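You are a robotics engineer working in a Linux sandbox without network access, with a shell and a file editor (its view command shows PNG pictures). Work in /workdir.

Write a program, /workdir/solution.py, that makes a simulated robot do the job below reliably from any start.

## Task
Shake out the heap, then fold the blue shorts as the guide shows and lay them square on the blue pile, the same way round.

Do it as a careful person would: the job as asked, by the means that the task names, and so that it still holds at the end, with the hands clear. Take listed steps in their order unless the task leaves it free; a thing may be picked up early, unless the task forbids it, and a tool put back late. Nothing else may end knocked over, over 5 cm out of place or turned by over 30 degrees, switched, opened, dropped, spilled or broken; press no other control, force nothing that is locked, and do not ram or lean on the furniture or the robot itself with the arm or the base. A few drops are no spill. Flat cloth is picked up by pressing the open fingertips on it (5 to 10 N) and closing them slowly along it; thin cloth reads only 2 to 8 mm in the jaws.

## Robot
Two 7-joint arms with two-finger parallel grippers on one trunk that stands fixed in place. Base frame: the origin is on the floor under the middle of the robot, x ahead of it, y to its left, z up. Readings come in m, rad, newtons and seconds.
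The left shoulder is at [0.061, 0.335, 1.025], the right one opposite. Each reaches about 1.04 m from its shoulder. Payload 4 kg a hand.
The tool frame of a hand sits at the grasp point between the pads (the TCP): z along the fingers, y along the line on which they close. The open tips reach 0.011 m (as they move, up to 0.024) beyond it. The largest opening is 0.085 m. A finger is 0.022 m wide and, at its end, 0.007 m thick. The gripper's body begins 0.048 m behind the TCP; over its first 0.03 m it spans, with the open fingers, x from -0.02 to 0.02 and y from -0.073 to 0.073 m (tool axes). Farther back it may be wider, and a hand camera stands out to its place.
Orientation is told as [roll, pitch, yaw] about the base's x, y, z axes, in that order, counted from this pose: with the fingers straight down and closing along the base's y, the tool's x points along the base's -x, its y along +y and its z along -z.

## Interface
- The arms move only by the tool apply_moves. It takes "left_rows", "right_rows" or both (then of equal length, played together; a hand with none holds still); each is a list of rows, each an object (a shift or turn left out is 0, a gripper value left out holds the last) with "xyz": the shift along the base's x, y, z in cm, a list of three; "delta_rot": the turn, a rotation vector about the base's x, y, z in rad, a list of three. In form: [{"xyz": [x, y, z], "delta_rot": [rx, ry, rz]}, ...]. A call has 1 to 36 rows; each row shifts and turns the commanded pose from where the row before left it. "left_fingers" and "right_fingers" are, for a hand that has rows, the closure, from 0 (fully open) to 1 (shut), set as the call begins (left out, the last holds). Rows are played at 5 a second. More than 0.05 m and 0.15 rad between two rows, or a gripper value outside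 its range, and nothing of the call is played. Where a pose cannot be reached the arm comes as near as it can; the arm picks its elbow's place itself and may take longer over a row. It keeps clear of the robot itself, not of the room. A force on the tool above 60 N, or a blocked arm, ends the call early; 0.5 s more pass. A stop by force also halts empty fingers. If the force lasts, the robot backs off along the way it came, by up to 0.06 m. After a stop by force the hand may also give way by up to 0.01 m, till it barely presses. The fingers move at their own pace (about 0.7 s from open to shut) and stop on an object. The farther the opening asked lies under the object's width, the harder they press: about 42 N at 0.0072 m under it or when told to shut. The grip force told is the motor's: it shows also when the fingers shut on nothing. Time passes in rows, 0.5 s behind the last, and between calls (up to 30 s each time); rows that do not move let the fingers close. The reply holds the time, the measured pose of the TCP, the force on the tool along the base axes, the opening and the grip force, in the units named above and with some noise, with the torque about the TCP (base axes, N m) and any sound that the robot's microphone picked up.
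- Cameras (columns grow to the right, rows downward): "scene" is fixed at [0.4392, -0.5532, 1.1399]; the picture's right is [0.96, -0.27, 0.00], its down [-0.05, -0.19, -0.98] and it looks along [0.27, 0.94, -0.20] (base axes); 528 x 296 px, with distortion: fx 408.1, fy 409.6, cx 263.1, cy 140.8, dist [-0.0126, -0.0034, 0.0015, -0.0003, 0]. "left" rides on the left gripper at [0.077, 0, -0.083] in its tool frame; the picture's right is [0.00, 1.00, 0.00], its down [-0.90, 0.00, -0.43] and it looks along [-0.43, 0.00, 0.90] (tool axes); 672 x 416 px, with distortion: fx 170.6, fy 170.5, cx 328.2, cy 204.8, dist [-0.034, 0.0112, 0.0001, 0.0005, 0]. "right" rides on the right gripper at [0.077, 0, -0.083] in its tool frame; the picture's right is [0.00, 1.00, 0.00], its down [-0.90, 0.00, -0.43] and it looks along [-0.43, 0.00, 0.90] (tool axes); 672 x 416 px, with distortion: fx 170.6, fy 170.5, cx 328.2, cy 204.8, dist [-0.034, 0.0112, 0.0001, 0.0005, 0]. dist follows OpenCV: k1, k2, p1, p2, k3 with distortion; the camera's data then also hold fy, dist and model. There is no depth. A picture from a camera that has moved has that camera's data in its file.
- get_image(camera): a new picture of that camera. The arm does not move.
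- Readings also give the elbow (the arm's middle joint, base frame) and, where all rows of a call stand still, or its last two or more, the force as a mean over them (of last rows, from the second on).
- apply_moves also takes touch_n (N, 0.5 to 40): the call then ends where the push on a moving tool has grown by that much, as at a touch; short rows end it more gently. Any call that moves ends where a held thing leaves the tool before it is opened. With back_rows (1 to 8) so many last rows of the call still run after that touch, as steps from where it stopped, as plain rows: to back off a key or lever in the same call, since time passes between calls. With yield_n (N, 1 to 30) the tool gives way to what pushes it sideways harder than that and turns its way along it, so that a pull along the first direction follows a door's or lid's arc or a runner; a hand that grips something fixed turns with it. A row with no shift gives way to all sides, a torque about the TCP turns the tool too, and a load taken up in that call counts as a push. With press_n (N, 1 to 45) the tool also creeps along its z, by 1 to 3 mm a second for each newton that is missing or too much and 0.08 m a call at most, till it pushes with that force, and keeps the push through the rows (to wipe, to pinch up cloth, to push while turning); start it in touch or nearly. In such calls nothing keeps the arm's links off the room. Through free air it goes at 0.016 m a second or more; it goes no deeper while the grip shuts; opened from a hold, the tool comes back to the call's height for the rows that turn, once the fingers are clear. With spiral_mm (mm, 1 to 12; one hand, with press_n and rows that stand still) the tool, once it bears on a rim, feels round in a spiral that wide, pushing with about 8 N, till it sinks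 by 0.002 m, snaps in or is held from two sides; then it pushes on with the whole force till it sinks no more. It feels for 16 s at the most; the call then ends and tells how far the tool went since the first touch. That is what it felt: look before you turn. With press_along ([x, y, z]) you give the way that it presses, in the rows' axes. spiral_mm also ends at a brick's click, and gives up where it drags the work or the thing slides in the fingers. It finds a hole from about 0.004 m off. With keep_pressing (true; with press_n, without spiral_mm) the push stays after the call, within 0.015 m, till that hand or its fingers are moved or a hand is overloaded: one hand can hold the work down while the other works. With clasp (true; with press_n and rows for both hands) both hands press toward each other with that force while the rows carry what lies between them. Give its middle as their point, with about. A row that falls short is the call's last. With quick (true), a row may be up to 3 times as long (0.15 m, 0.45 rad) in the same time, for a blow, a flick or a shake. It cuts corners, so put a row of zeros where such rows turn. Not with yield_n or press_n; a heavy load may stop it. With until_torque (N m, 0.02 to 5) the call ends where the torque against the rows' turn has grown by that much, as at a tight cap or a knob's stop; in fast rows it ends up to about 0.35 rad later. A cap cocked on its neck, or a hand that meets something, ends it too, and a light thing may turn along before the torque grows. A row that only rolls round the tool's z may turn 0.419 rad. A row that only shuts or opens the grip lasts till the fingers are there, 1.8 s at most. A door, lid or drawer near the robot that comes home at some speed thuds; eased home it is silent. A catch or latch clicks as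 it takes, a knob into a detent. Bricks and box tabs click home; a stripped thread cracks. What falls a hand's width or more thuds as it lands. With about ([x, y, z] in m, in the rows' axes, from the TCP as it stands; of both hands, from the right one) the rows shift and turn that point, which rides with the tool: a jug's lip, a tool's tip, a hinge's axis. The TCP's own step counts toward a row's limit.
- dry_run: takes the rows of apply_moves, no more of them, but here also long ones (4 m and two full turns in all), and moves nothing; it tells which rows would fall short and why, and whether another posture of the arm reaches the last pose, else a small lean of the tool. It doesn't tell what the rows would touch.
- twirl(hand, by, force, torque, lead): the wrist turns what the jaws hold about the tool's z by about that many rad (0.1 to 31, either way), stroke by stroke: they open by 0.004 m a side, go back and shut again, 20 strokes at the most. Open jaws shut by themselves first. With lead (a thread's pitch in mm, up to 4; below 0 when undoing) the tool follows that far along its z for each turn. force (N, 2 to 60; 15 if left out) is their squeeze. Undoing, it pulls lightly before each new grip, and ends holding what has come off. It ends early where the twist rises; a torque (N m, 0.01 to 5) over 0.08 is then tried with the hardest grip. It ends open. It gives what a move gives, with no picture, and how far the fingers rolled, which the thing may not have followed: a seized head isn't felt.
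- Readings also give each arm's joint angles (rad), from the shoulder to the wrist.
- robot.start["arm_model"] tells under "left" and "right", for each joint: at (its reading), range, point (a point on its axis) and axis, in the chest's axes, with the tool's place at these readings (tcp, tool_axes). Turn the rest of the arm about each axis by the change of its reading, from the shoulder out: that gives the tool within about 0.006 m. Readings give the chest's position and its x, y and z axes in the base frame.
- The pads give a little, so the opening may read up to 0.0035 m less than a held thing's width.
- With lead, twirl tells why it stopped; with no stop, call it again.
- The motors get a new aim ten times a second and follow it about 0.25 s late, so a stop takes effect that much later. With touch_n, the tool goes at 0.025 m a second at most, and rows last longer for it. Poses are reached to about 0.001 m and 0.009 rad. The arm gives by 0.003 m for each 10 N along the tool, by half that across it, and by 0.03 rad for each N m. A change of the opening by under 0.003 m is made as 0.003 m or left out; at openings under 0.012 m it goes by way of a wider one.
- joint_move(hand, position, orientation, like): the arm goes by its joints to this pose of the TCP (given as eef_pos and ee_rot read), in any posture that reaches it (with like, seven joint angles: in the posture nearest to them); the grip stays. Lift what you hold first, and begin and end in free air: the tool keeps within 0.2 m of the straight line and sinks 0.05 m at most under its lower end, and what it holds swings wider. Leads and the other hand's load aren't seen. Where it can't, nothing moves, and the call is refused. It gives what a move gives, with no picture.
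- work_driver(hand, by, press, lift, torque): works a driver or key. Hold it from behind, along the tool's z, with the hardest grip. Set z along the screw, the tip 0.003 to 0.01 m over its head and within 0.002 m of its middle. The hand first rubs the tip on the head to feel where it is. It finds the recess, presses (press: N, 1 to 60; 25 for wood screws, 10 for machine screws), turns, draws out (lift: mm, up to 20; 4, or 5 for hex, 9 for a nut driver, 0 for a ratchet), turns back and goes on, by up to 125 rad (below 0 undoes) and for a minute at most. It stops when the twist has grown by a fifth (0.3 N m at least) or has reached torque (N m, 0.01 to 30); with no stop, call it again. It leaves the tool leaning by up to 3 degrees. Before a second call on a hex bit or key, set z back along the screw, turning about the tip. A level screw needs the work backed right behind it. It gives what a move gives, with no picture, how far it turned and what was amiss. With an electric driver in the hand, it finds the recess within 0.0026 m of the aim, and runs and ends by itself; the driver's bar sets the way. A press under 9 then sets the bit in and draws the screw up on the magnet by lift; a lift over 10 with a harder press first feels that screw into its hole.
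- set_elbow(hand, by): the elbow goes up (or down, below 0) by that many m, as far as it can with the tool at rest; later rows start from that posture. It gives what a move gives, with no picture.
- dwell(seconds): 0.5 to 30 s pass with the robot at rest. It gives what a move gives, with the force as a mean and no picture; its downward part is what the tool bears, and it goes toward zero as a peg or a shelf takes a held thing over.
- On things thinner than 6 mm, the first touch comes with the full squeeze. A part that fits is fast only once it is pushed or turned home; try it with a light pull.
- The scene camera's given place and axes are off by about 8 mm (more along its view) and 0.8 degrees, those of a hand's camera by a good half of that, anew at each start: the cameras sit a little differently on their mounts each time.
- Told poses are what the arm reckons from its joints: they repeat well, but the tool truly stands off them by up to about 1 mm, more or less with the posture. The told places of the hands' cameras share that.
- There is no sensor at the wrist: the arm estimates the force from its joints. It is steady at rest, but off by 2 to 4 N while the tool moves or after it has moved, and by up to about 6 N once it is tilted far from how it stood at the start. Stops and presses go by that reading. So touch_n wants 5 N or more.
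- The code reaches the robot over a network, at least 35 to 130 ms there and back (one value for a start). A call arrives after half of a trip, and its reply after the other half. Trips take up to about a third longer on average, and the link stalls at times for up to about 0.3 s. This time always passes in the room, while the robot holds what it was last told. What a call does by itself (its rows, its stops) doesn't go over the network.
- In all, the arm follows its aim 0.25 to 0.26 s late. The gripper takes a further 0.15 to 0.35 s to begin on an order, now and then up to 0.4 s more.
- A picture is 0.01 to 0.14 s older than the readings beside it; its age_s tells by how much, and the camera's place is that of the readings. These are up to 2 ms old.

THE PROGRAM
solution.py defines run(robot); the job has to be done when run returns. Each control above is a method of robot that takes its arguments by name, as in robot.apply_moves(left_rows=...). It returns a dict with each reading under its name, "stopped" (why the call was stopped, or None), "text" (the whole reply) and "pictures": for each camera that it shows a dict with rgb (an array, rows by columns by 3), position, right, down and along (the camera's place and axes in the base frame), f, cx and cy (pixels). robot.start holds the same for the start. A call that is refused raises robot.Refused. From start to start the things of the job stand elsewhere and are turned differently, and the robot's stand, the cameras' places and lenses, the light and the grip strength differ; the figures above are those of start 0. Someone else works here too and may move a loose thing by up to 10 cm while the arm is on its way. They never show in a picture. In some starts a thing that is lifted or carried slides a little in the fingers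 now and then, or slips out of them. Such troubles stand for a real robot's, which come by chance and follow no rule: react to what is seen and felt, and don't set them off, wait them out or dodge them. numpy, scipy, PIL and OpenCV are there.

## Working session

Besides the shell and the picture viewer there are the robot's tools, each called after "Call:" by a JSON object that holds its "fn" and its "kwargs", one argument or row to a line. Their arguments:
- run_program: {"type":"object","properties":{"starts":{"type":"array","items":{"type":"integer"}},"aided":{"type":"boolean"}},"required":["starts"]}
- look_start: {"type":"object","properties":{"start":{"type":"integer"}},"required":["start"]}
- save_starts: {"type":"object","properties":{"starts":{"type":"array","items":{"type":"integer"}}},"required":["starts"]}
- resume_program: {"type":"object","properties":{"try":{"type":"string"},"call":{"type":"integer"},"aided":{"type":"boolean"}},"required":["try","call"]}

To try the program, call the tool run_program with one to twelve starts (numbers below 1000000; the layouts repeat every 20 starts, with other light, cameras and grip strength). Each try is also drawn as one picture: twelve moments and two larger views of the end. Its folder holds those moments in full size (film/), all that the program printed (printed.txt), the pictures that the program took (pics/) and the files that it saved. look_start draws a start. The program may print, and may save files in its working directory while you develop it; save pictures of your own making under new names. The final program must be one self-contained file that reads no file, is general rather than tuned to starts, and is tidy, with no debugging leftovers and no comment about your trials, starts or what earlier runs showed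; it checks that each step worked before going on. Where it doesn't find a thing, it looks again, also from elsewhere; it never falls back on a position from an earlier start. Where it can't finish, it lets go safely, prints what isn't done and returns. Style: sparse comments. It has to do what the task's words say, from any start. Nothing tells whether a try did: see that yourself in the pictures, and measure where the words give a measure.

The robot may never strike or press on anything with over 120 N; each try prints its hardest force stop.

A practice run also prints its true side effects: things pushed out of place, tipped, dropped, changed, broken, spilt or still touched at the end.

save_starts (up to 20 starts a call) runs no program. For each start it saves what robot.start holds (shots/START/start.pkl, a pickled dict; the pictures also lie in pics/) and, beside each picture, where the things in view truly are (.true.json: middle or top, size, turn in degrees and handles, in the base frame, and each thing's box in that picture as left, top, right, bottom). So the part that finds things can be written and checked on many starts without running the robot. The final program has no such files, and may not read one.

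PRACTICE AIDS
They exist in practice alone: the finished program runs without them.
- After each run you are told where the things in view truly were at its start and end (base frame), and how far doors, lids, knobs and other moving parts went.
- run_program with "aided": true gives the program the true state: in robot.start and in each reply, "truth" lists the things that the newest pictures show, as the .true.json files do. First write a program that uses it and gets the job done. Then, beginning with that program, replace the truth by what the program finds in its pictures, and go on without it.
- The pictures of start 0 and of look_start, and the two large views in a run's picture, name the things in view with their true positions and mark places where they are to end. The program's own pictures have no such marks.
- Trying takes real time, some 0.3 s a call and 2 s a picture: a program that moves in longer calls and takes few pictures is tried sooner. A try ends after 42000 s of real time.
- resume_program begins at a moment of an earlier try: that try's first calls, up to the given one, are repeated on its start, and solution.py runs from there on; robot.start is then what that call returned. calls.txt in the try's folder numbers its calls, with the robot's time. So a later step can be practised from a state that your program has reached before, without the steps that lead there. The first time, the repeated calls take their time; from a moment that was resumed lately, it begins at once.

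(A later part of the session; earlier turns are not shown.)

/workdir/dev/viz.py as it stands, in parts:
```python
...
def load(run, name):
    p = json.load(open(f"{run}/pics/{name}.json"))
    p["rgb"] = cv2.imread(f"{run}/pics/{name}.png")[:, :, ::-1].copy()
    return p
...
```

View /workdir/v/a.png

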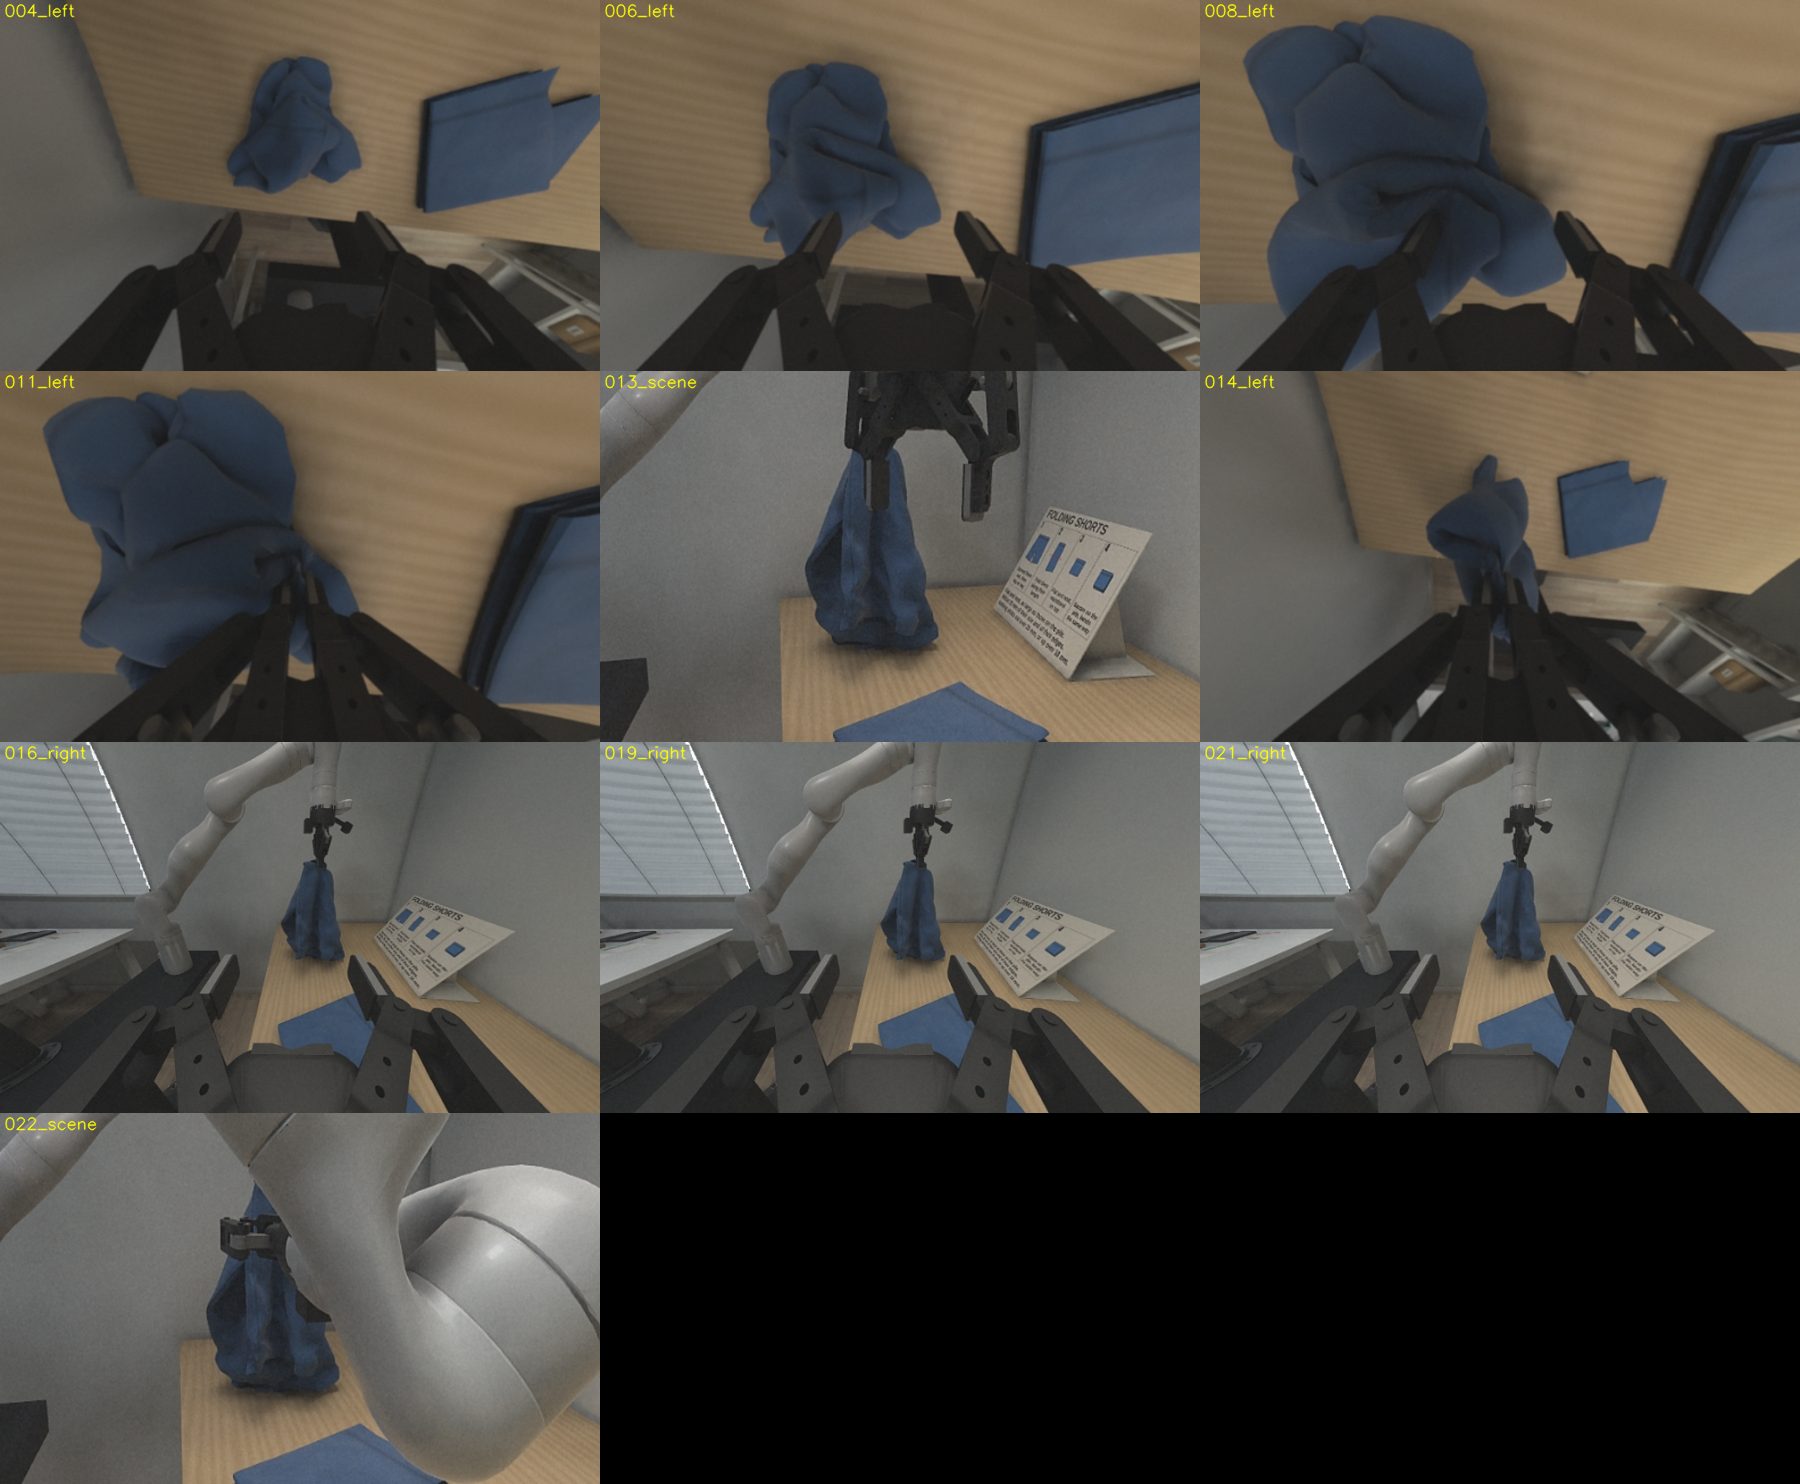

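```bash
cd /workdir; cat runs/004_start0/calls.txt; ls runs/004_start0/pics; python3 -c "
import cv2, numpy as np
a=cv2.imread('runs/004_start0/pics/013_scene.png')[20:260,140:340]
b=cv2.imread('runs/004_start0/pics/021_right.png')[115:255,290:400]
c=cv2.imread('runs/004_start0/pics/011_left.png')[0:400,30:430]
f=lambda im:cv2.convertScaleAbs(cv2.resize(im,(int(im.shape[1]*800/im.shape[0]),800),interpolation=cv2.INTER_CUBIC),alpha=1.8)
cv2.imwrite('v/a.png',np.hstack([f(a),f(b),f(c)]))
"
```

```text
1 3.2 s apply_moves
2 6.3 s apply_moves
3 6.4 s get_image
4 7.9 s apply_moves
5 8.0 s get_image
6 10.4 s apply_moves
7 10.4 s get_image
8 16.6 s apply_moves
9 16.7 s get_image
10 19.4 s apply_moves
11 19.4 s get_image
12 19.5 s get_image
13 23.1 s apply_moves
14 23.1 s get_image
15 29.2 s apply_moves
16 29.2 s get_image
17 30.8 s dwell
18 30.9 s get_image
19 31.0 s get_image
000_left.json
000_left.png
000_right.json
000_right.png
000_scene.json
000_scene.png
004_left.json
004_left.png
006_left.json
006_left.png
008_left.json
008_left.png
011_left.json
011_left.png
013_scene.json
013_scene.png
014_left.json
014_left.png
016_right.json
016_right.png
019_right.json
019_right.png
021_right.json
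021_right.png
022_scene.json
022_scene.png
```

View /workdir/v/a.png

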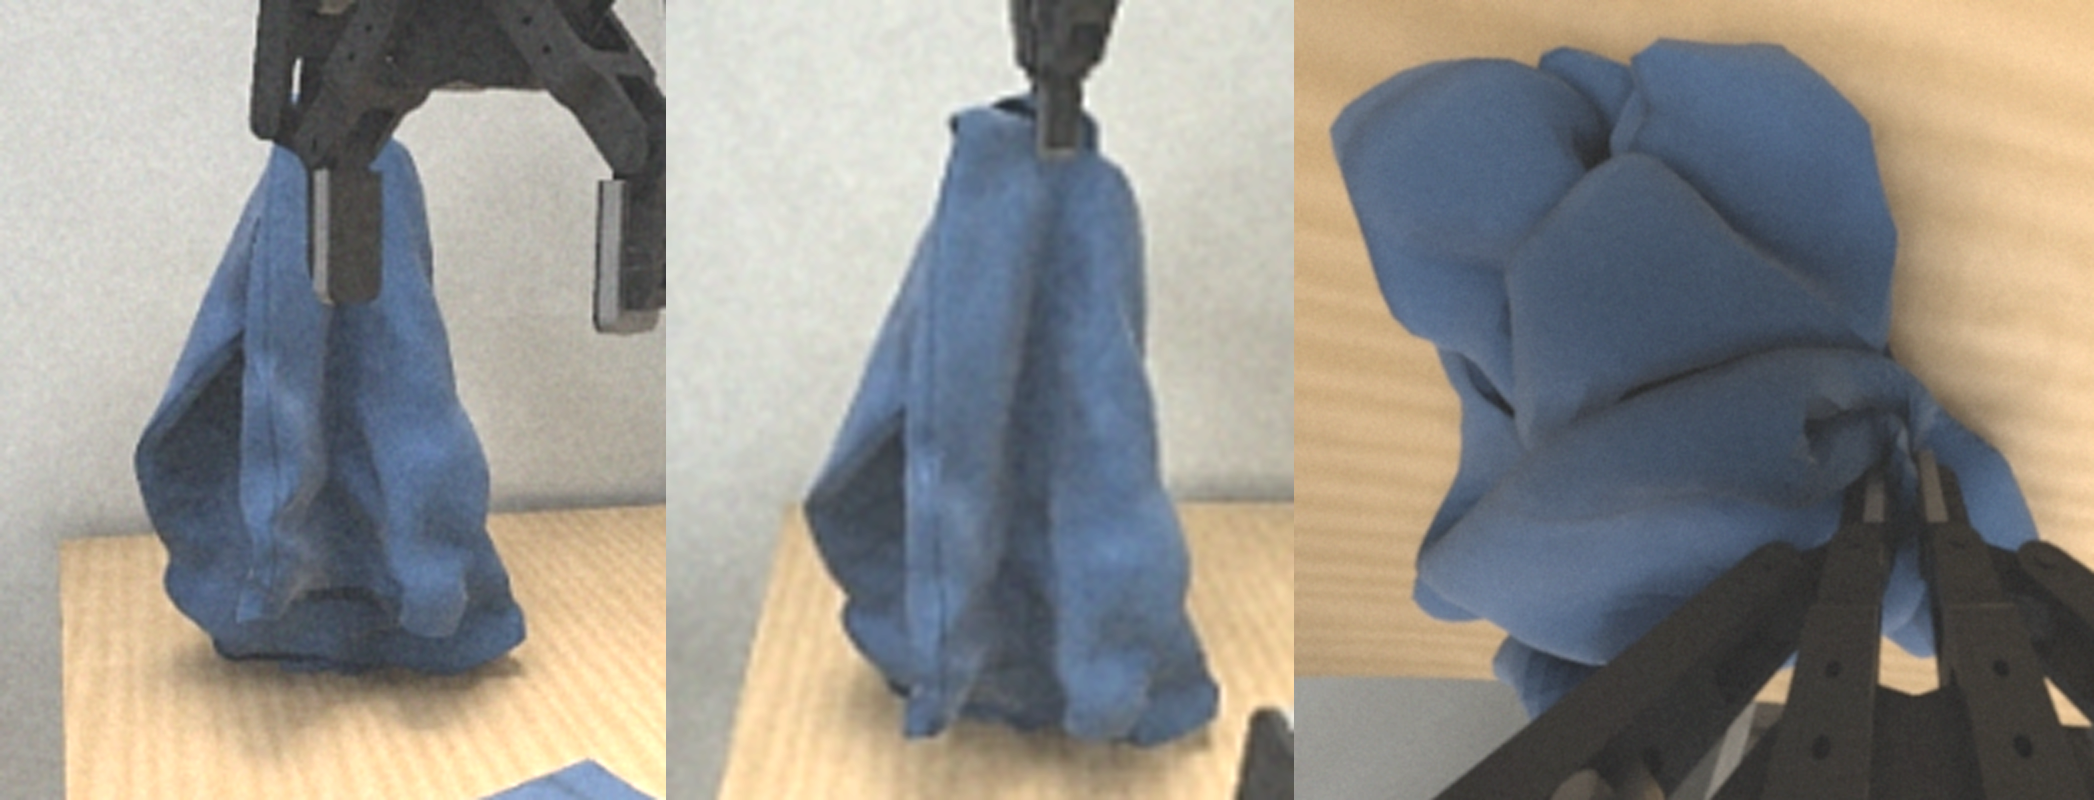

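```bash
cd /workdir; cat > dev/kin.py <<'EOF'
import numpy as np, pickle
from scipy.spatial.transform import Rotation as Rot
from scipy.optimize import least_squares
class Arm:
    def __init__(s, start, h):
        m = start["arm_model"][h]
        s.at = np.array(m["at"]); s.rng = np.array(m["range"])
        C = np.array(start["chest axes"]).T; c = np.array(start["chest position"])
        s.pt = np.array(m["point"]) @ C.T + c
        s.ax = np.array(m["axis"]) @ C.T; s.ax /= np.linalg.norm(s.ax, axis=1)[:, None]
        s.tcp = C @ np.array(m["tcp"]) + c
        s.R = C @ np.array(m["tool_axes"]).T
    def fk(s, q, full=False):
        R = np.eye(3); t = np.zeros(3); pts = []; axs = []
        E = Rot.from_rotvec(s.ax * (np.asarray(q) - s.at)[:, None]).as_matrix()
        for i in range(7):
            pts.append(R @ s.pt[i] + t); axs.append(R @ s.ax[i])
            t = t + R @ (s.pt[i] - E[i] @ s.pt[i]); R = R @ E[i]
        if full: return R @ s.tcp + t, R @ s.R, np.array(pts), np.array(axs)
        return R @ s.tcp + t, R @ s.R
EOF
python3 - <<'EOF'
import sys; sys.path.insert(0,'/workdir/dev')
from kin import *
s=pickle.load(open('/workdir/shots/0/start.pkl','rb'))
a=Arm(s,'left')
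p,R,pts,axs=a.fk([-0.052, 0.789, 0.003, 0.291, 0.0, 2.053, -0.087],True)
print(p,R); print(pts)
p,R,pts,axs=a.fk([0,np.pi/2,0,0,0,0,0],True); print(p); print(pts)
a=Arm(s,'right')
p,R,pts,axs=a.fk([0,np.pi/2,0,0,0,0,0],True); print(p); print(pts)
EOF
```

```text
[0.63744594 0.35965835 1.15998292] [[ 0.98997782  0.14097956  0.00846339]
 [ 0.14096159 -0.99001585  0.00258443]
 [ 0.00874703 -0.00136583 -0.99996375]]
[[0.059768   0.329924   0.8964    ]
 [0.05952375 0.33526444 1.0248    ]
 [0.20821155 0.34949201 1.17307183]
 [0.35762943 0.35094168 1.32129695]
 [0.54157596 0.35431124 1.41954299]
 [0.63481895 0.35916162 1.46947205]
 [0.63626401 0.35935394 1.30197824]]
[1.10439344 0.32884114 1.0249224 ]
[[0.059768   0.329924   0.8964    ]
 [0.05980166 0.33526992 1.0248    ]
 [0.27016494 0.34177394 1.02488098]
 [0.48054286 0.33547937 1.02490573]
 [0.68901231 0.32911912 1.0249095 ]
 [0.79489283 0.32903311 1.02493758]
 [0.96239288 0.32885033 1.02495136]]
[ 1.10472552 -0.32817635  1.0247836 ]
[[ 0.060032   -0.330076    0.8964    ]
 [ 0.06008761 -0.33544972  1.0248    ]
 [ 0.27042526 -0.34169527  1.02487711]
 [ 0.48086621 -0.33527662  1.02487453]
 [ 0.68924792 -0.32881696  1.02485375]
 [ 0.79522548 -0.32860115  1.02480764]
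 [ 0.9626255  -0.32829392  1.02478871]]
```

```bash
cd /workdir; python3 - <<'EOF'
import pickle, numpy as np, cv2
ims=[]
for i in range(20):
    s=pickle.load(open(f'shots/{i}/start.pkl','rb'))
    row=[]
    for cam in ['left','right']:
        rgb=cv2.GaussianBlur(s['pictures'][cam]['rgb'].astype(np.float32),(0,0),1.0)
        R,G,B=rgb[...,0],rgb[...,1],rgb[...,2]
        b=(B-R)/(B+R+20)
        m=b>0.15
        m=cv2.erode(m.astype(np.uint8),np.ones((5,5)))>0
        far=cv2.dilate((b>0.15).astype(np.uint8),np.ones((11,11)))==0
        row.append(f"{cam} cloth b {np.percentile(b[m],[1,50]).round(2)} rgb {np.median(rgb[m],0).round()} other b {np.percentile(b[far],[1,50,99,100]).round(2)}")
    print(i,' | '.join(row))
EOF
```

```text
0 left cloth b [0.16 0.18] rgb [58. 72. 90.] other b [-0.21 -0.04  0.    0.11] | right cloth b [0.17 0.2 ] rgb [ 65.  82. 105.] other b [-0.19 -0.08  0.02  0.11]
1 left cloth b [0.16 0.2 ] rgb [ 82.  99. 127.] other b [-0.19 -0.05 -0.02 -0.  ] | right cloth b [0.17 0.23] rgb [ 63.  81. 108.] other b [-0.19 -0.06 -0.02  0.11]
2 left cloth b [0.17 0.23] rgb [ 72.  93. 123.] other b [-0.14  0.    0.03  0.12] | right cloth b [0.17 0.21] rgb [ 64.  80. 104.] other b [-0.19 -0.06 -0.    0.13]
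3 left cloth b [0.16 0.2 ] rgb [ 87. 108. 138.] other b [-0.19 -0.02  0.01  0.02] | right cloth b [0.17 0.2 ] rgb [ 65.  81. 106.] other b [-0.21 -0.06  0.    0.09]
4 left cloth b [0.16 0.18] rgb [ 73.  87. 110.] other b [-0.19 -0.04 -0.01  0.06] | right cloth b [0.17 0.22] rgb [56. 72. 96.] other b [-0.18 -0.07  0.01  0.12]
5 left cloth b [0.19 0.26] rgb [ 69.  90. 125.] other b [-0.14  0.01  0.04  0.15] | right cloth b [0.18 0.25] rgb [ 63.  81. 112.] other b [-0.16 -0.05  0.01  0.09]
6 left cloth b [0.16 0.2 ] rgb [ 67.  84. 107.] other b [-0.15 -0.01  0.02  0.11] | right cloth b [0.17 0.21] rgb [ 62.  78. 102.] other b [-0.17 -0.04  0.02  0.09]
7 left cloth b [0.17 0.21] rgb [ 73.  91. 118.] other b [-0.16 -0.01  0.02  0.08] | right cloth b [0.16 0.19] rgb [ 78.  97. 122.] other b [-0.2  -0.09 -0.02  0.13]
8 left cloth b [0.15 0.16] rgb [53. 64. 79.] other b [-0.23 -0.08  0.12  0.15] | right cloth b [0.16 0.18] rgb [58. 72. 90.] other b [-0.21 -0.09  0.01  0.13]
9 left cloth b [0.16 0.18] rgb [ 93. 112. 140.] other b [-0.21 -0.06 -0.01  0.13] | right cloth b [0.16 0.18] rgb [ 77.  93. 116.] other b [-0.24 -0.11 -0.04  0.14]
10 left cloth b [0.17 0.2 ] rgb [114. 139. 178.] other b [-0.17 -0.02  0.01  0.13] | right cloth b [0.17 0.23] rgb [47. 62. 83.] other b [-0.17 -0.05  0.02  0.1 ]
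11 left cloth b [0.17 0.21] rgb [ 81.  98. 129.] other b [-0.15 -0.    0.02  0.1 ] | right cloth b [0.17 0.22] rgb [ 64.  81. 108.] other b [-0.16 -0.04  0.01  0.1 ]
12 left cloth b [0.16 0.19] rgb [62. 78. 96.] other b [-0.19 -0.03  0.03  0.15] | right cloth b [0.16 0.18] rgb [56. 69. 85.] other b [-0.21 -0.09  0.02  0.15]
13 left cloth b [0.16 0.2 ] rgb [ 69.  86. 111.] other b [-0.16 -0.01  0.01  0.02] | right cloth b [0.17 0.23] rgb [ 63.  82. 109.] other b [-0.15 -0.02  0.02  0.11]
14 left cloth b [0.17 0.21] rgb [ 71.  89. 116.] other b [-0.18 -0.02  0.02  0.03] | right cloth b [0.16 0.19] rgb [ 76.  91. 117.] other b [-0.21 -0.08 -0.01  0.13]
15 left cloth b [0.16 0.17] rgb [62. 74. 92.] other b [-0.2  -0.05 -0.01  0.14] | right cloth b [0.16 0.18] rgb [57. 70. 87.] other b [-0.21 -0.11 -0.02  0.15]
16 left cloth b [0.16 0.17] rgb [ 80.  97. 119.] other b [-0.23 -0.07 -0.02  0.14] | right cloth b [0.16 0.18] rgb [ 91. 112. 139.] other b [-0.23 -0.09 -0.01  0.13]
17 left cloth b [0.15 0.17] rgb [59. 70. 87.] other b [-0.23 -0.07  0.11  0.15] | right cloth b [0.15 0.17] rgb [ 71.  85. 104.] other b [-0.24 -0.13 -0.    0.15]
18 left cloth b [0.16 0.19] rgb [ 76.  91. 118.] other b [-0.19 -0.04 -0.01  0.01] | right cloth b [0.17 0.2 ] rgb [ 69.  86. 110.] other b [-0.2  -0.08 -0.01  0.13]
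19 left cloth b [0.16 0.17] rgb [ 79.  94. 117.] other b [-0.2  -0.05 -0.02  0.14] | right cloth b [0.17 0.21] rgb [ 77.  95. 124.] other b [-0.19 -0.05  0.    0.12]
```

```bash
cd /workdir; cat > dev/lib.py <<'EOF'
import time, pickle
import numpy as np
import cv2
from scipy.spatial.transform import Rotation as Rot

HANDS = ("left", "right")
OTHER = {"left": "right", "right": "left"}
SIDE = {"left": 1.0, "right": -1.0}
R0 = np.diag([-1.0, 1.0, -1.0])
HAND_LEN = 0.31
TABLE = 0.735
T0 = time.time()


def vec(*a):
    return np.array(a, float)


def unit(v):
    return np.asarray(v, float) / (np.linalg.norm(v) + 1e-12)


def frame(az, tilt, roll=0.0):
    x = vec(np.cos(tilt) * np.cos(az), np.cos(tilt) * np.sin(az), np.sin(tilt))
    z = vec(np.sin(tilt) * np.cos(az), np.sin(tilt) * np.sin(az), -np.cos(tilt))
    return np.column_stack([x, np.cross(z, x), z]) @ Rot.from_rotvec([0, 0, roll]).as_matrix()


def shoulder(h):
    return vec(0.06, 0.335 * SIDE[h], 1.025)


def azimuth(h, p):
    d = np.asarray(p, float)[:2] - shoulder(h)[:2]
    return float(np.arctan2(d[1], d[0]))


def least_tilt(h, p, lo=0.0, reach=0.70):
    d = np.asarray(p, float) - shoulder(h)
    r, z = np.hypot(d[0], d[1]), d[2]
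    tilts = np.arange(lo, 2.0, 0.01)
    wr, wz = r - HAND_LEN * np.sin(tilts), z + HAND_LEN * np.cos(tilts)
    w = np.hypot(wr, wz)
    forearm = np.arctan2(wz, wr) - np.arccos(np.clip((w * w + 0.314 ** 2 - 0.421 ** 2) / (2 * w * 0.314), -1, 1))
    ok = (w < reach) & (forearm + np.pi / 2 - tilts < 1.85)
    return float(tilts[np.argmax(ok)] if ok.any() else tilts[np.argmin(w)])


def aim(h, p, lo=0.0, roll=0.0):
    return np.asarray(p, float), frame(azimuth(h, p), least_tilt(h, p, lo), roll)


def project(pic, P):
    d = np.asarray(P, float) - pic["position"]
    z = d @ pic["along"]
    zz = np.maximum(z, 1e-3)
    x, y = d @ pic["right"] / zz, d @ pic["down"] / zz
    k1, k2, p1, p2, k3 = pic["dist"]
    r2 = np.minimum(x * x + y * y, 20)
    g = 1 + k1 * r2 + k2 * r2 ** 2 + k3 * r2 ** 3
    u = pic["f"] * (x * g + 2 * p1 * x * y + p2 * (r2 + 2 * x * x)) + pic["cx"]
    v = pic["fy"] * (y * g + p1 * (r2 + 2 * y * y) + 2 * p2 * x * y) + pic["cy"]
    bad = (z < 0.01) | (r2 > 7)
    return np.where(bad, -1e3, u), np.where(bad, -1e3, v)


def rays(pic, uv):
    K = np.array([[pic["f"], 0, pic["cx"]], [0, pic["fy"], pic["cy"]], [0, 0, 1]])
    n = cv2.undistortPoints(np.asarray(uv, float).reshape(-1, 1, 2), K, np.asarray(pic["dist"], float)).reshape(-1, 2)
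    d = n[:, :1] * pic["right"] + n[:, 1:] * pic["down"] + pic["along"]
    return d / np.linalg.norm(d, axis=1)[:, None]


def blueness(pic):
    rgb = cv2.GaussianBlur(pic["rgb"].astype(np.float32), (0, 0), 0.9)
    return (rgb[..., 2] - rgb[..., 0]) / (rgb[..., 2] + rgb[..., 0] + 15)


def hanging_tip(pic, top):
    m = (blueness(pic) > 0.10).astype(np.uint8)
    m = cv2.morphologyEx(m, cv2.MORPH_CLOSE, np.ones((3, 3)))
    m = cv2.morphologyEx(m, cv2.MORPH_OPEN, np.ones((2, 2)))
    n, lab = cv2.connectedComponents(m)
    zs = np.linspace(0.05, 0.45, 20)
    u, v = project(pic, top - np.outer(zs, [0, 0, 1]))
    ok = (u >= 0) & (u < m.shape[1] - 1) & (v >= 0) & (v < m.shape[0] - 1)
    hits = lab[v[ok].astype(int), u[ok].astype(int)]
    if (hits > 0).any():
        k = np.bincount(hits[hits > 0]).argmax()
    else:
        k = 1 + np.bincount(lab[:150].ravel(), minlength=n)[1:].argmax()
    vv, uu = np.nonzero(lab == k)
    d = rays(pic, np.column_stack([uu, vv]))
    nrm = unit((top - pic["position"]) * [1, 1, 0])
    P = pic["position"] + d * (((top - pic["position"]) @ nrm) / np.maximum(d @ nrm, 0.05))[:, None]
    low = P[:, 2].min()
    tip = P[P[:, 2] < low + 0.008].mean(0)
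    return tip


def cross_rays(origins, points):
    A, b = np.zeros((3, 3)), np.zeros(3)
    for o, p in zip(origins, points):
        d = unit(p - o)
        M = np.eye(3) - np.outer(d, d)
        A += M
        b += M @ o
    return np.linalg.solve(A, b)


class Bot:
    def __init__(s, robot):
        s.robot, s.r, s.truth = robot, robot.start, None

    def pos(s, h):
        return np.array(s.r[h + "_eef_pos"], float)

    def rot(s, h):
        return Rot.from_euler("xyz", s.r[h + "_ee_rot"]).as_matrix() @ R0

    def width(s, h):
        return s.r[h + "_gripper_width"]

    def call(s, **kw):
        s.r = s.robot.apply_moves(**kw)
        extra = [l for l in s.r["text"].split("\n") if not l.startswith(("left_", "right_", "chest", "clock", "left joints", "right joints"))]
        if extra:
            print("    EXTRA", s.r["clock"], extra)
        return s.r

    def rows(s, legs, step, turn):
        """legs: list of {hand: (position, rotation or None)}; a leg may hold its own row count under 'n'."""
        hands = [h for h in HANDS if any(h in g for g in legs)]
        cur = {h: (s.pos(h), s.rot(h)) for h in hands}
        out = {h: [] for h in hands}
        for g in legs:
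            d, n = {}, g.get("n", 1)
            for h in hands:
                p, R = g.get(h, cur[h])
                p, R = np.asarray(p, float), cur[h][1] if R is None else R
                d[h] = p - cur[h][0], Rot.from_matrix(R @ cur[h][1].T).as_rotvec()
                n = max(n, int(np.ceil(np.linalg.norm(d[h][0]) / g.get("step", step) - 0.02)), int(np.ceil(np.linalg.norm(d[h][1]) / turn - 0.02)))
                cur[h] = p, R
            for h in hands:
                out[h] += [{"xyz": (d[h][0] * 100 / n).tolist(), "delta_rot": (d[h][1] / n).tolist()}] * n
        return out

    def path(s, legs, step=0.045, turn=None, fingers=None, **kw):
        quick = kw.pop("quick", step > 0.048)
        turn = turn or (0.22 if quick else 0.14)
        rows = s.rows(legs, step, turn)
        if quick:
            kw["quick"] = True
        for h, f in (fingers or {}).items():
            rows.setdefault(h, [{}] * len(next(iter(rows.values()))))
            kw[h + "_fingers"] = f
        n = len(next(iter(rows.values())))
        for i in range(0, n, 36):
            s.call(**{h + "_rows": r[i:i + 36] for h, r in rows.items()}, **kw)
            if s.r["stopped"]:
                break
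        return s.r

    def move(s, left=None, right=None, **kw):
        return s.path([{h: g for h, g in (("left", left), ("right", right)) if g is not None}], **kw)

    def grip(s, rows=1, **f):
        kw = {k: v for k, v in f.items() if k not in HANDS}
        for h in HANDS:
            if h in f:
                kw[h + "_rows"], kw[h + "_fingers"] = [{}] * rows, f[h]
        return s.call(**kw)

    def look(s, cam):
        r = s.robot.get_image(camera=cam)
        s.truth = r.get("truth")
        return r["pictures"][cam]

    def true(s):
        for src in (s.r.get("truth"), s.truth):
            for t in src or []:
                if t["name"] == "blue shorts":
                    return t

    def tr(s, tag):
        r = s.r
        print(tag, "t=%.1f real=%.0f" % (r["clock"], time.time() - T0), "stop:", r["stopped"])
        for h in HANDS:
            print("   ", h, r[h + "_eef_pos"], "F", r[h + "_force"], "w", r[h + "_gripper_width"], "g", r[h + "_grip_force"], "q", np.round(r[h + "_joint angles"], 2).tolist())
        t = s.true()
        if t:
            print("    own", t["own_corners"], "neck", t["neck"], "open", t["lies_open"], "top", t["top_z"])
EOF
cat > dev/e3.py <<'EOF'


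def shake_legs(b, hands, poses, n=2, amp=0.11):
    legs = []
    for _ in range(n):
        legs.append({**{h: (poses[h][0] - [0, 0, amp], poses[h][1]) for h in hands}, "step": 0.14})
        legs.append({**{h: poses[h] for h in hands}, "step": 0.14})
    return legs


def take_lowest(b, holder):
    h = OTHER[holder]
    top = b.pos(holder)
    sg = SIDE[holder]
    pic1 = b.look(h)
    t1 = hanging_tip(pic1, top)
    az = azimuth(h, t1)
    app = vec(np.cos(az), np.sin(az), 0)
    z = max(t1[2], 0.82)
    b.move(**{h: (vec(t1[0], t1[1], z) - 0.17 * app, frame(az, 1.45))}, step=0.07)
    pic2 = b.look(h)
    t2 = hanging_tip(pic2, top)
    tip = cross_rays([pic1["position"], pic2["position"]], [t1, t2])
    print("tip", t1.round(3), t2.round(3), tip.round(3))
    b.tr("seen")
    g = tip + [0, 0, 0.022]
    b.path([{h: (g - 0.09 * app, None)}, {h: (g + 0.008 * app, None)}])
    b.look(h)
    b.grip(**{h: 1.0})
    b.tr("took")
    b.look(h)


def view_pose(h):
    sg = SIDE[h]
    p = vec(0.72, 0.08 * sg, 0.93)
    return p, frame(-sg * 1.35, 1.5)


def run(robot):
    b = Bot(robot)
    k = int(round(robot.start["left_eef_pos"][0] * 1e4)) % 3
    L, R = vec(0.60, 0.43, 1.0), vec(0.55, -0.15, 1.05)
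    b.path([{"left": (L, frame(1.7, 0)), "right": (R, frame(1.9, 0))}, {"left": (L, frame(0.2, 0.2)), "right": (R, frame(0.9, 0.6))}], step=0.08, turn=0.3)
    b.tr("over")
    b.look("left")
    g = {4039: (0.64, 0.45), 3021: (0.75, 0.44), 4949: (0.60, 0.31)}[int(round(robot.start["left_eef_pos"][0] * 1e4))]
    b.path([{"left": aim("left", [g[0], g[1], 0.88]), "right": view_pose("right")}, {"left": aim("left", [g[0], g[1], 0.775 if g[1] > 0.4 else 0.755]), "step": 0.035}], step=0.06)
    b.tr("down")
    b.grip(left=1.0)
    b.tr("shut")
    HL = (vec(0.66, 0.33, 1.55), frame(0, 1.45))
    b.path([{"left": aim("left", [0.66, 0.36, 1.1], 0.6)}, {"left": HL}] + shake_legs(b, ["left"], {"left": HL}) + [{"left": HL, "n": 5}], step=0.08)
    b.tr("hang1")
    take_lowest(b, "left")
    ML, MR = (vec(0.66, 0.20, 1.35), frame(-0.2, 1.4)), (vec(0.66, -0.08, 1.35), frame(0.4, 1.4))
    b.path([{"left": (vec(0.66, 0.40, 1.35), ML[1]), "right": (vec(0.66, 0.12, 1.15), frame(0.6, 1.4))}, {"left": ML, "right": MR}], step=0.07)
    b.tr("both")
    b.look("scene")
    HR = (vec(0.66, -0.30, 1.64), frame(0, 1.5))
    b.grip(left=0.0)
    b.path([{"right": HR, "left": aim("left", [0.6, 0.3, 1.2], 1.4)}] + shake_legs(b, ["right"], {"right": HR}) + [{"left": view_pose("left")}], step=0.08)
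    b.tr("hang2")
    take_lowest(b, "right")
    ML, MR = (vec(0.62, 0.31, 1.4), frame(0, 1.4)), (vec(0.62, -0.31, 1.4), frame(0, 1.4))
    b.path([{"right": (vec(0.66, -0.40, 1.45), MR[1]), "left": (vec(0.66, 0.0, 1.1), frame(-0.5, 1.4))}, {"left": ML, "right": MR}] + shake_legs(b, HANDS, {"left": ML, "right": MR}), step=0.07)
    b.tr("stretched")
    b.look("scene"); b.look("left"); b.look("right")
EOF
cat dev/lib.py dev/e3.py > solution.py
```

```text
(no output)
```

Call:
{"fn": "run_program", "kwargs": {
  "starts": [0,1,2],
  "aided": true
}}

```text
start 0: the program ran to its end; ended at 69 s after 28 calls; force stops 0; side effects: none; picture: runs/005_start0/film.png
truly, at the start (base frame, m): blue shorts middle [0.641, 0.435, 0.767], its own corners (two of the hem, then the upper outer ends) [[0.619, 0.484, 0.736], [0.604, 0.354, 0.736], [0.617, 0.365, 0.763], [0.591, 0.42, 0.737]], the middle of its top edge [0.672, 0.358, 0.803], 21% lying open; folded blue shorts middle [0.688, -0.013, 0.759], turned -66.0 degrees; folded blue shorts middle [0.669, -0.005, 0.743], turned -67.0 degrees
truly, at the end (base frame, m): blue shorts middle [0.713, 0.194, 0.769], its own corners (two of the hem, then the upper outer ends) [[0.694, 0.276, 0.736], [0.706, 0.181, 0.736], [0.647, 0.13, 0.782], [0.585, 0.15, 0.768]], the middle of its top edge [0.709, 0.099, 0.807], 21% lying open
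.287, 1.387]] neck [0.685, 0.271, 1.524] open 0.12 top 1.597
both t=34.8 real=421 stop: None
    left [0.66, 0.1999, 1.3503] F [-2.3, 1.5, -3.1] w 0.0087 g 36.3 q [-1.03, 0.41, -1.74, 1.68, 1.71, 0.55, -1.36]
    right [0.6598, -0.0801, 1.3505] F [-3.6, -2.5, 0.9] w 0.0 g 34.0 q [-0.12, 0.11, -0.56, 1.61, -2.24, -0.06, 2.29]
    own [[0.739, 0.264, 0.987], [0.725, 0.207, 1.034], [0.72, 0.162, 1.282], [0.686, 0.147, 1.192]] neck [0.674, 0.136, 1.328] open 0.11 top 1.403
hang2 t=43.9 real=454 stop: None
    left [0.7199, 0.0796, 0.9295] F [-3.1, 0.6, -2.8] w 0.0851 g 0.1 q [-0.56, 1.57, -1.27, 1.21, 2.83, -0.74, -1.24]
    right [0.66, -0.2997, 1.6397] F [-5.1, -1.6, 0.8] w 0.0 g 33.9 q [-0.43, 0.28, -1.1, 0.59, -2.3, -0.96, 2.82]
    own [[0.694, 0.276, 0.736], [0.706, 0.181, 0.736], [0.647, 0.13, 0.782], [0.585, 0.15, 0.768]] neck [0.709, 0.099, 0.807] open 0.21 top 0.82
tip [ 0.452 -0.28   1.026] [-0.638 -2.254  1.052] [-0.454 -1.841  1.069]
seen t=47.1 real=458 stop: None
    left [0.3594, -0.136, 1.0265] F [-0.4, 0.5, -2.5] w 0.0851 g 0.0 q [0.18, 1.37, -1.52, 2.48, 2.93, 1.62, -1.77]
    right [0.6599, -0.2996, 1.6397] F [-3.6, -2.0, 0.9] w 0.0 g 33.7 q [-0.43, 0.28, -1.1, 0.59, -2.3, -0.96, 2.82]
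    own [[0.694, 0.276, 0.736], [0.706, 0.181, 0.736], [0.647, 0.13, 0.782], [0.585, 0.15, 0.768]] neck [0.709, 0.099, 0.807] open 0.21 top 0.82
    EXTRA 49.4 ['left hand out of reach, approached as far as the arm can: row 7 (row 7: the arm would meet the other arm; short by 0.02 m and 0.0 rad)']
    EXTRA 50.1 ['left hand out of reach, approached as far as the arm can: row 1 (row 1: the arm would meet the other arm; short by 0.045 m and 0.0 rad)']
took t=52.0 real=464 stop: None
    left [0.2215, -0.3969, 1.0369] F [-1.6, -1.3, -2.0] w 0.0 g 23.1 q [0.9, 1.34, -1.42, 1.75, 2.82, 1.59, -1.76]
    right [0.6596, -0.2998, 1.6398] F [-3.1, -2.4, -0.2] w 0.0 g 33.5 q [-0.43, 0.28, -1.11, 0.59, -2.3, -0.96, 2.82]
    own [[0.694, 0.276, 0.736], [0.706, 0.181, 0.736], [0.647, 0.13, 0.782], [0.585, 0.15, 0.768]] neck [0.709, 0.099, 0.807] open 0.21 top 0.82
stretched t=68.7 real=487 stop: None
    left [0.6202, 0.3096, 1.4005] F [-0.8, 0.5, -1.2] w 0.0 g 23.8 q [-0.96, 0.79, -2.27, 1.65, 1.89, 1.31, -1.08]
    right [0.6198, -0.3088, 1.4002] F [-3.3, -1.6, 0.1] w 0.0 g 33.8 q [-2.05, 0.19, -2.29, 1.66, -2.16, -0.32, 2.28]
    own [[0.694, 0.276, 0.736], [0.706, 0.181, 0.736], [0.647, 0.13, 0.782], [0.585, 0.15, 0.768]] neck [0.709, 0.099, 0.807] open 0.21 top 0.82

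start 1: the program ran to its end; ended at 72 s after 27 calls; force stops 0; side effects: keep shorts is still touched; picture: runs/005_start1/film.png
truly, at the start (base frame, m): blue shorts middle [0.641, 0.435, 0.767], its own corners (two of the hem, then the upper outer ends) [[0.62, 0.484, 0.736], [0.604, 0.354, 0.736], [0.617, 0.365, 0.763], [0.591, 0.42, 0.737]], the middle of its top edge [0.672, 0.358, 0.803], 21% lying open; folded blue shorts middle [0.639, -0.03, 0.759], turned -91.0 degrees; folded blue shorts middle [0.628, -0.035, 0.743], turned -92.0 degrees
truly, at the end (base frame, m): blue shorts middle [0.639, -0.015, 1.361], its own corners (two of the hem, then the upper outer ends) [[0.616, 0.298, 1.372], [0.689, 0.112, 1.386], [0.602, -0.302, 1.378], [0.674, -0.064, 1.215]], the middle of its top edge [0.643, -0.194, 1.319], 21% lying open
-2.4] w 0.004 g 19.9 q [-0.79, 0.08, -0.88, 1.05, 0.17, 0.59, -0.1]
    right [0.6498, 0.3197, 1.1665] F [-0.9, 1.4, 0.4] w 0.0035 g 8.6 q [1.04, 0.76, 0.41, 1.27, -2.74, 0.36, 2.49]
    own [[0.752, 0.315, 1.325], [0.782, 0.31, 1.335], [0.637, 0.308, 1.142], [0.721, 0.394, 1.146]] neck [0.607, 0.386, 1.178] open 0.12 top 1.572
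both t=35.0 real=310 stop: None
    left [0.66, 0.1994, 1.3495] F [-1.2, -1.3, -2.7] w 0.004 g 19.8 q [-1.11, 0.17, -1.51, 1.69, 1.56, 0.23, -1.41]
    right [0.6606, -0.0799, 1.349] F [0.3, 1.2, -1.0] w 0.0032 g 19.8 q [-0.16, 0.12, -0.61, 1.61, -2.15, -0.07, 2.21]
    own [[0.757, 0.113, 1.145], [0.771, 0.101, 1.15], [0.644, -0.085, 1.326], [0.709, -0.036, 1.066]] neck [0.688, -0.069, 1.222] open 0.17 top 1.38
hang2 t=44.2 real=418 stop: None
    left [0.7202, 0.0796, 0.9306] F [1.7, 3.4, 0.0] w 0.0853 g 0.2 q [-0.57, 1.6, -1.33, 1.22, 2.92, -0.72, -1.3]
    right [0.6596, -0.3005, 1.64] F [0.7, -1.8, -2.4] w 0.0032 g 19.6 q [-0.45, 0.28, -1.14, 0.6, -2.27, -0.96, 2.81]
    own [[0.662, -0.271, 1.043], [0.763, -0.219, 1.273], [0.644, -0.298, 1.617], [0.68, -0.402, 1.381]] neck [0.674, -0.35, 1.531] open 0.12 top 1.667
tip [ 0.653 -0.3    1.058] [ 0.683 -0.278  1.034] [ 0.656 -0.256  1.052]
seen t=48.0 real=458 stop: None
    left [0.5371, -0.175, 1.0572] F [1.0, 1.6, 1.0] w 0.0853 g 0.1 q [0.04, 1.35, -1.56, 2.02, 2.86, 1.22, -1.64]
    right [0.6594, -0.3005, 1.6402] F [0.1, -1.4, -2.9] w 0.0032 g 19.8 q [-0.45, 0.28, -1.14, 0.59, -2.27, -0.96, 2.81]
    own [[0.659, -0.269, 1.044], [0.761, -0.221, 1.272], [0.644, -0.298, 1.617], [0.677, -0.404, 1.382]] neck [0.672, -0.351, 1.531] open 0.12 top 1.667
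took t=54.0 real=524 stop: None
    left [0.6611, -0.2624, 1.0746] F [0.5, 0.4, -1.5] w 0.0025 g 19.4 q [0.16, 1.37, -1.52, 1.47, 2.8, 0.81, -1.5]
    right [0.6596, -0.3007, 1.6401] F [0.2, -2.0, -2.4] w 0.0032 g 19.3 q [-0.45, 0.28, -1.14, 0.59, -2.27, -0.96, 2.81]
    own [[0.65, -0.271, 1.048], [0.761, -0.223, 1.272], [0.644, -0.298, 1.617], [0.676, -0.403, 1.381]] neck [0.673, -0.35, 1.531] open 0.12 top 1.667
stretched t=72.0 real=706 stop: None
    left [0.6181, 0.308, 1.4014] F [-0.7, -5.3, -3.0] w 0.0025 g 19.6 q [-0.99, 0.76, -2.26, 1.65, 1.86, 1.27, -1.09]
    right [0.6197, -0.3044, 1.3996] F [-0.3, 4.4, -2.8] w 0.0035 g 20.1 q [-2.13, 0.18, -2.34, 1.66, -2.21, -0.3, 2.33]
    own [[0.616, 0.298, 1.372], [0.689, 0.112, 1.386], [0.602, -0.302, 1.378], [0.674, -0.064, 1.215]] neck [0.645, -0.194, 1.319] open 0.21 top 1.434

start 2: the program ran to its end; ended at 59 s after 27 calls; force stops 0; side effects: keep shorts is still touched; picture: runs/005_start2/film.png
truly, at the start (base frame, m): blue shorts middle [0.641, 0.435, 0.767], its own corners (two of the hem, then the upper outer ends) [[0.62, 0.484, 0.736], [0.604, 0.354, 0.736], [0.617, 0.365, 0.763], [0.591, 0.42, 0.737]], the middle of its top edge [0.672, 0.358, 0.803], 21% lying open; folded blue shorts middle [0.668, 0.08, 0.759], turned -83.0 degrees; folded blue shorts middle [0.659, 0.079, 0.743], turned -84.0 degrees
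truly, at the end (base frame, m): blue shorts middle [0.638, -0.036, 1.251], its own corners (two of the hem, then the upper outer ends) [[0.62, -0.32, 1.337], [0.665, 0.308, 1.38], [0.643, 0.089, 1.024], [0.604, -0.139, 1.037]], the middle of its top edge [0.697, -0.004, 1.068], 22% lying open
.6, -3.1, -2.3] w 0.0092 g 23.6 q [-0.52, 0.03, -0.53, 1.11, 0.0, 0.58, 0.01]
    right [0.6934, 0.3093, 1.0707] F [0.1, 0.5, 3.0] w 0.0048 g 5.2 q [1.03, 0.95, 0.52, 1.27, -2.87, 0.53, 2.5]
    own [[0.695, 0.325, 1.01], [0.688, 0.288, 1.468], [0.706, 0.35, 1.505], [0.67, 0.327, 1.148]] neck [0.696, 0.328, 1.314] open 0.12 top 1.566
both t=34.0 real=420 stop: None
    left [0.6602, 0.1998, 1.3509] F [-1.7, -0.7, -1.0] w 0.0092 g 23.1 q [-1.11, 0.16, -1.5, 1.69, 1.51, 0.21, -1.38]
    right [0.6604, -0.0795, 1.3502] F [0.0, 0.6, 1.5] w 0.0048 g 5.7 q [-0.22, 0.12, -0.69, 1.6, -2.14, -0.08, 2.22]
    own [[0.665, -0.096, 1.29], [0.674, 0.148, 1.288], [0.728, 0.196, 1.317], [0.607, 0.059, 1.009]] neck [0.646, 0.113, 1.166] open 0.18 top 1.381
hang2 t=43.5 real=517 stop: None
    left [0.7203, 0.0804, 0.9292] F [0.6, 0.1, 1.3] w 0.0852 g 0.0 q [-0.58, 1.61, -1.35, 1.23, 2.94, -0.71, -1.3]
    right [0.6604, -0.2996, 1.6409] F [-0.5, -0.5, -0.3] w 0.0052 g 6.4 q [-0.49, 0.34, -1.42, 0.6, -2.01, -1.01, 2.76]
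    own [[0.664, -0.319, 1.582], [0.718, -0.249, 1.049], [0.608, -0.231, 1.069], [0.735, -0.35, 1.249]] neck [0.652, -0.325, 1.179] open 0.1 top 1.663
tip [ 0.719 -0.305  1.073] [ 0.657 -0.302  1.008] [ 0.681 -0.28   1.046]
seen t=46.1 real=545 stop: None
    left [0.5958, -0.1865, 1.0735] F [-1.0, -0.4, -0.1] w 0.0852 g 0.0 q [0.04, 1.28, -1.5, 1.84, 2.82, 1.07, -1.67]
    right [0.6606, -0.2994, 1.6405] F [0.5, 1.0, -2.3] w 0.0052 g 6.6 q [-0.49, 0.34, -1.42, 0.6, -2.01, -1.02, 2.76]
    own [[0.665, -0.318, 1.58], [0.722, -0.244, 1.048], [0.61, -0.236, 1.068], [0.729, -0.35, 1.247]] neck [0.658, -0.326, 1.178] open 0.1 top 1.663
took t=50.7 real=580 stop: None
    left [0.6878, -0.2862, 1.0685] F [-0.2, -1.0, -0.5] w 0.002 g 30.9 q [0.24, 1.34, -1.43, 1.32, 2.79, 0.77, -1.56]
    right [0.6605, -0.2997, 1.6408] F [-0.3, 0.5, -0.2] w 0.0052 g 7.1 q [-0.49, 0.34, -1.42, 0.6, -2.01, -1.02, 2.76]
    own [[0.664, -0.319, 1.582], [0.721, -0.303, 1.051], [0.668, -0.275, 1.086], [0.727, -0.367, 1.251]] neck [0.655, -0.334, 1.179] open 0.09 top 1.663
stretched t=58.4 real=654 stop: None
    left [0.6186, 0.3077, 1.4004] F [-1.0, -4.2, -0.9] w 0.0016 g 30.9 q [-1.06, 0.7, -2.21, 1.66, 1.81, 1.17, -1.13]
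    right [0.6197, -0.3086, 1.4] F [1.2, 3.6, -2.7] w 0.004 g 31.6 q [-1.44, 0.42, -2.08, 1.65, -1.65, -0.7, 2.0]
    own [[0.619, -0.321, 1.339], [0.665, 0.308, 1.38], [0.637, 0.094, 1.023], [0.606, -0.144, 1.033]] neck [0.693, -0.002, 1.065] open 0.21 top 1.423
```

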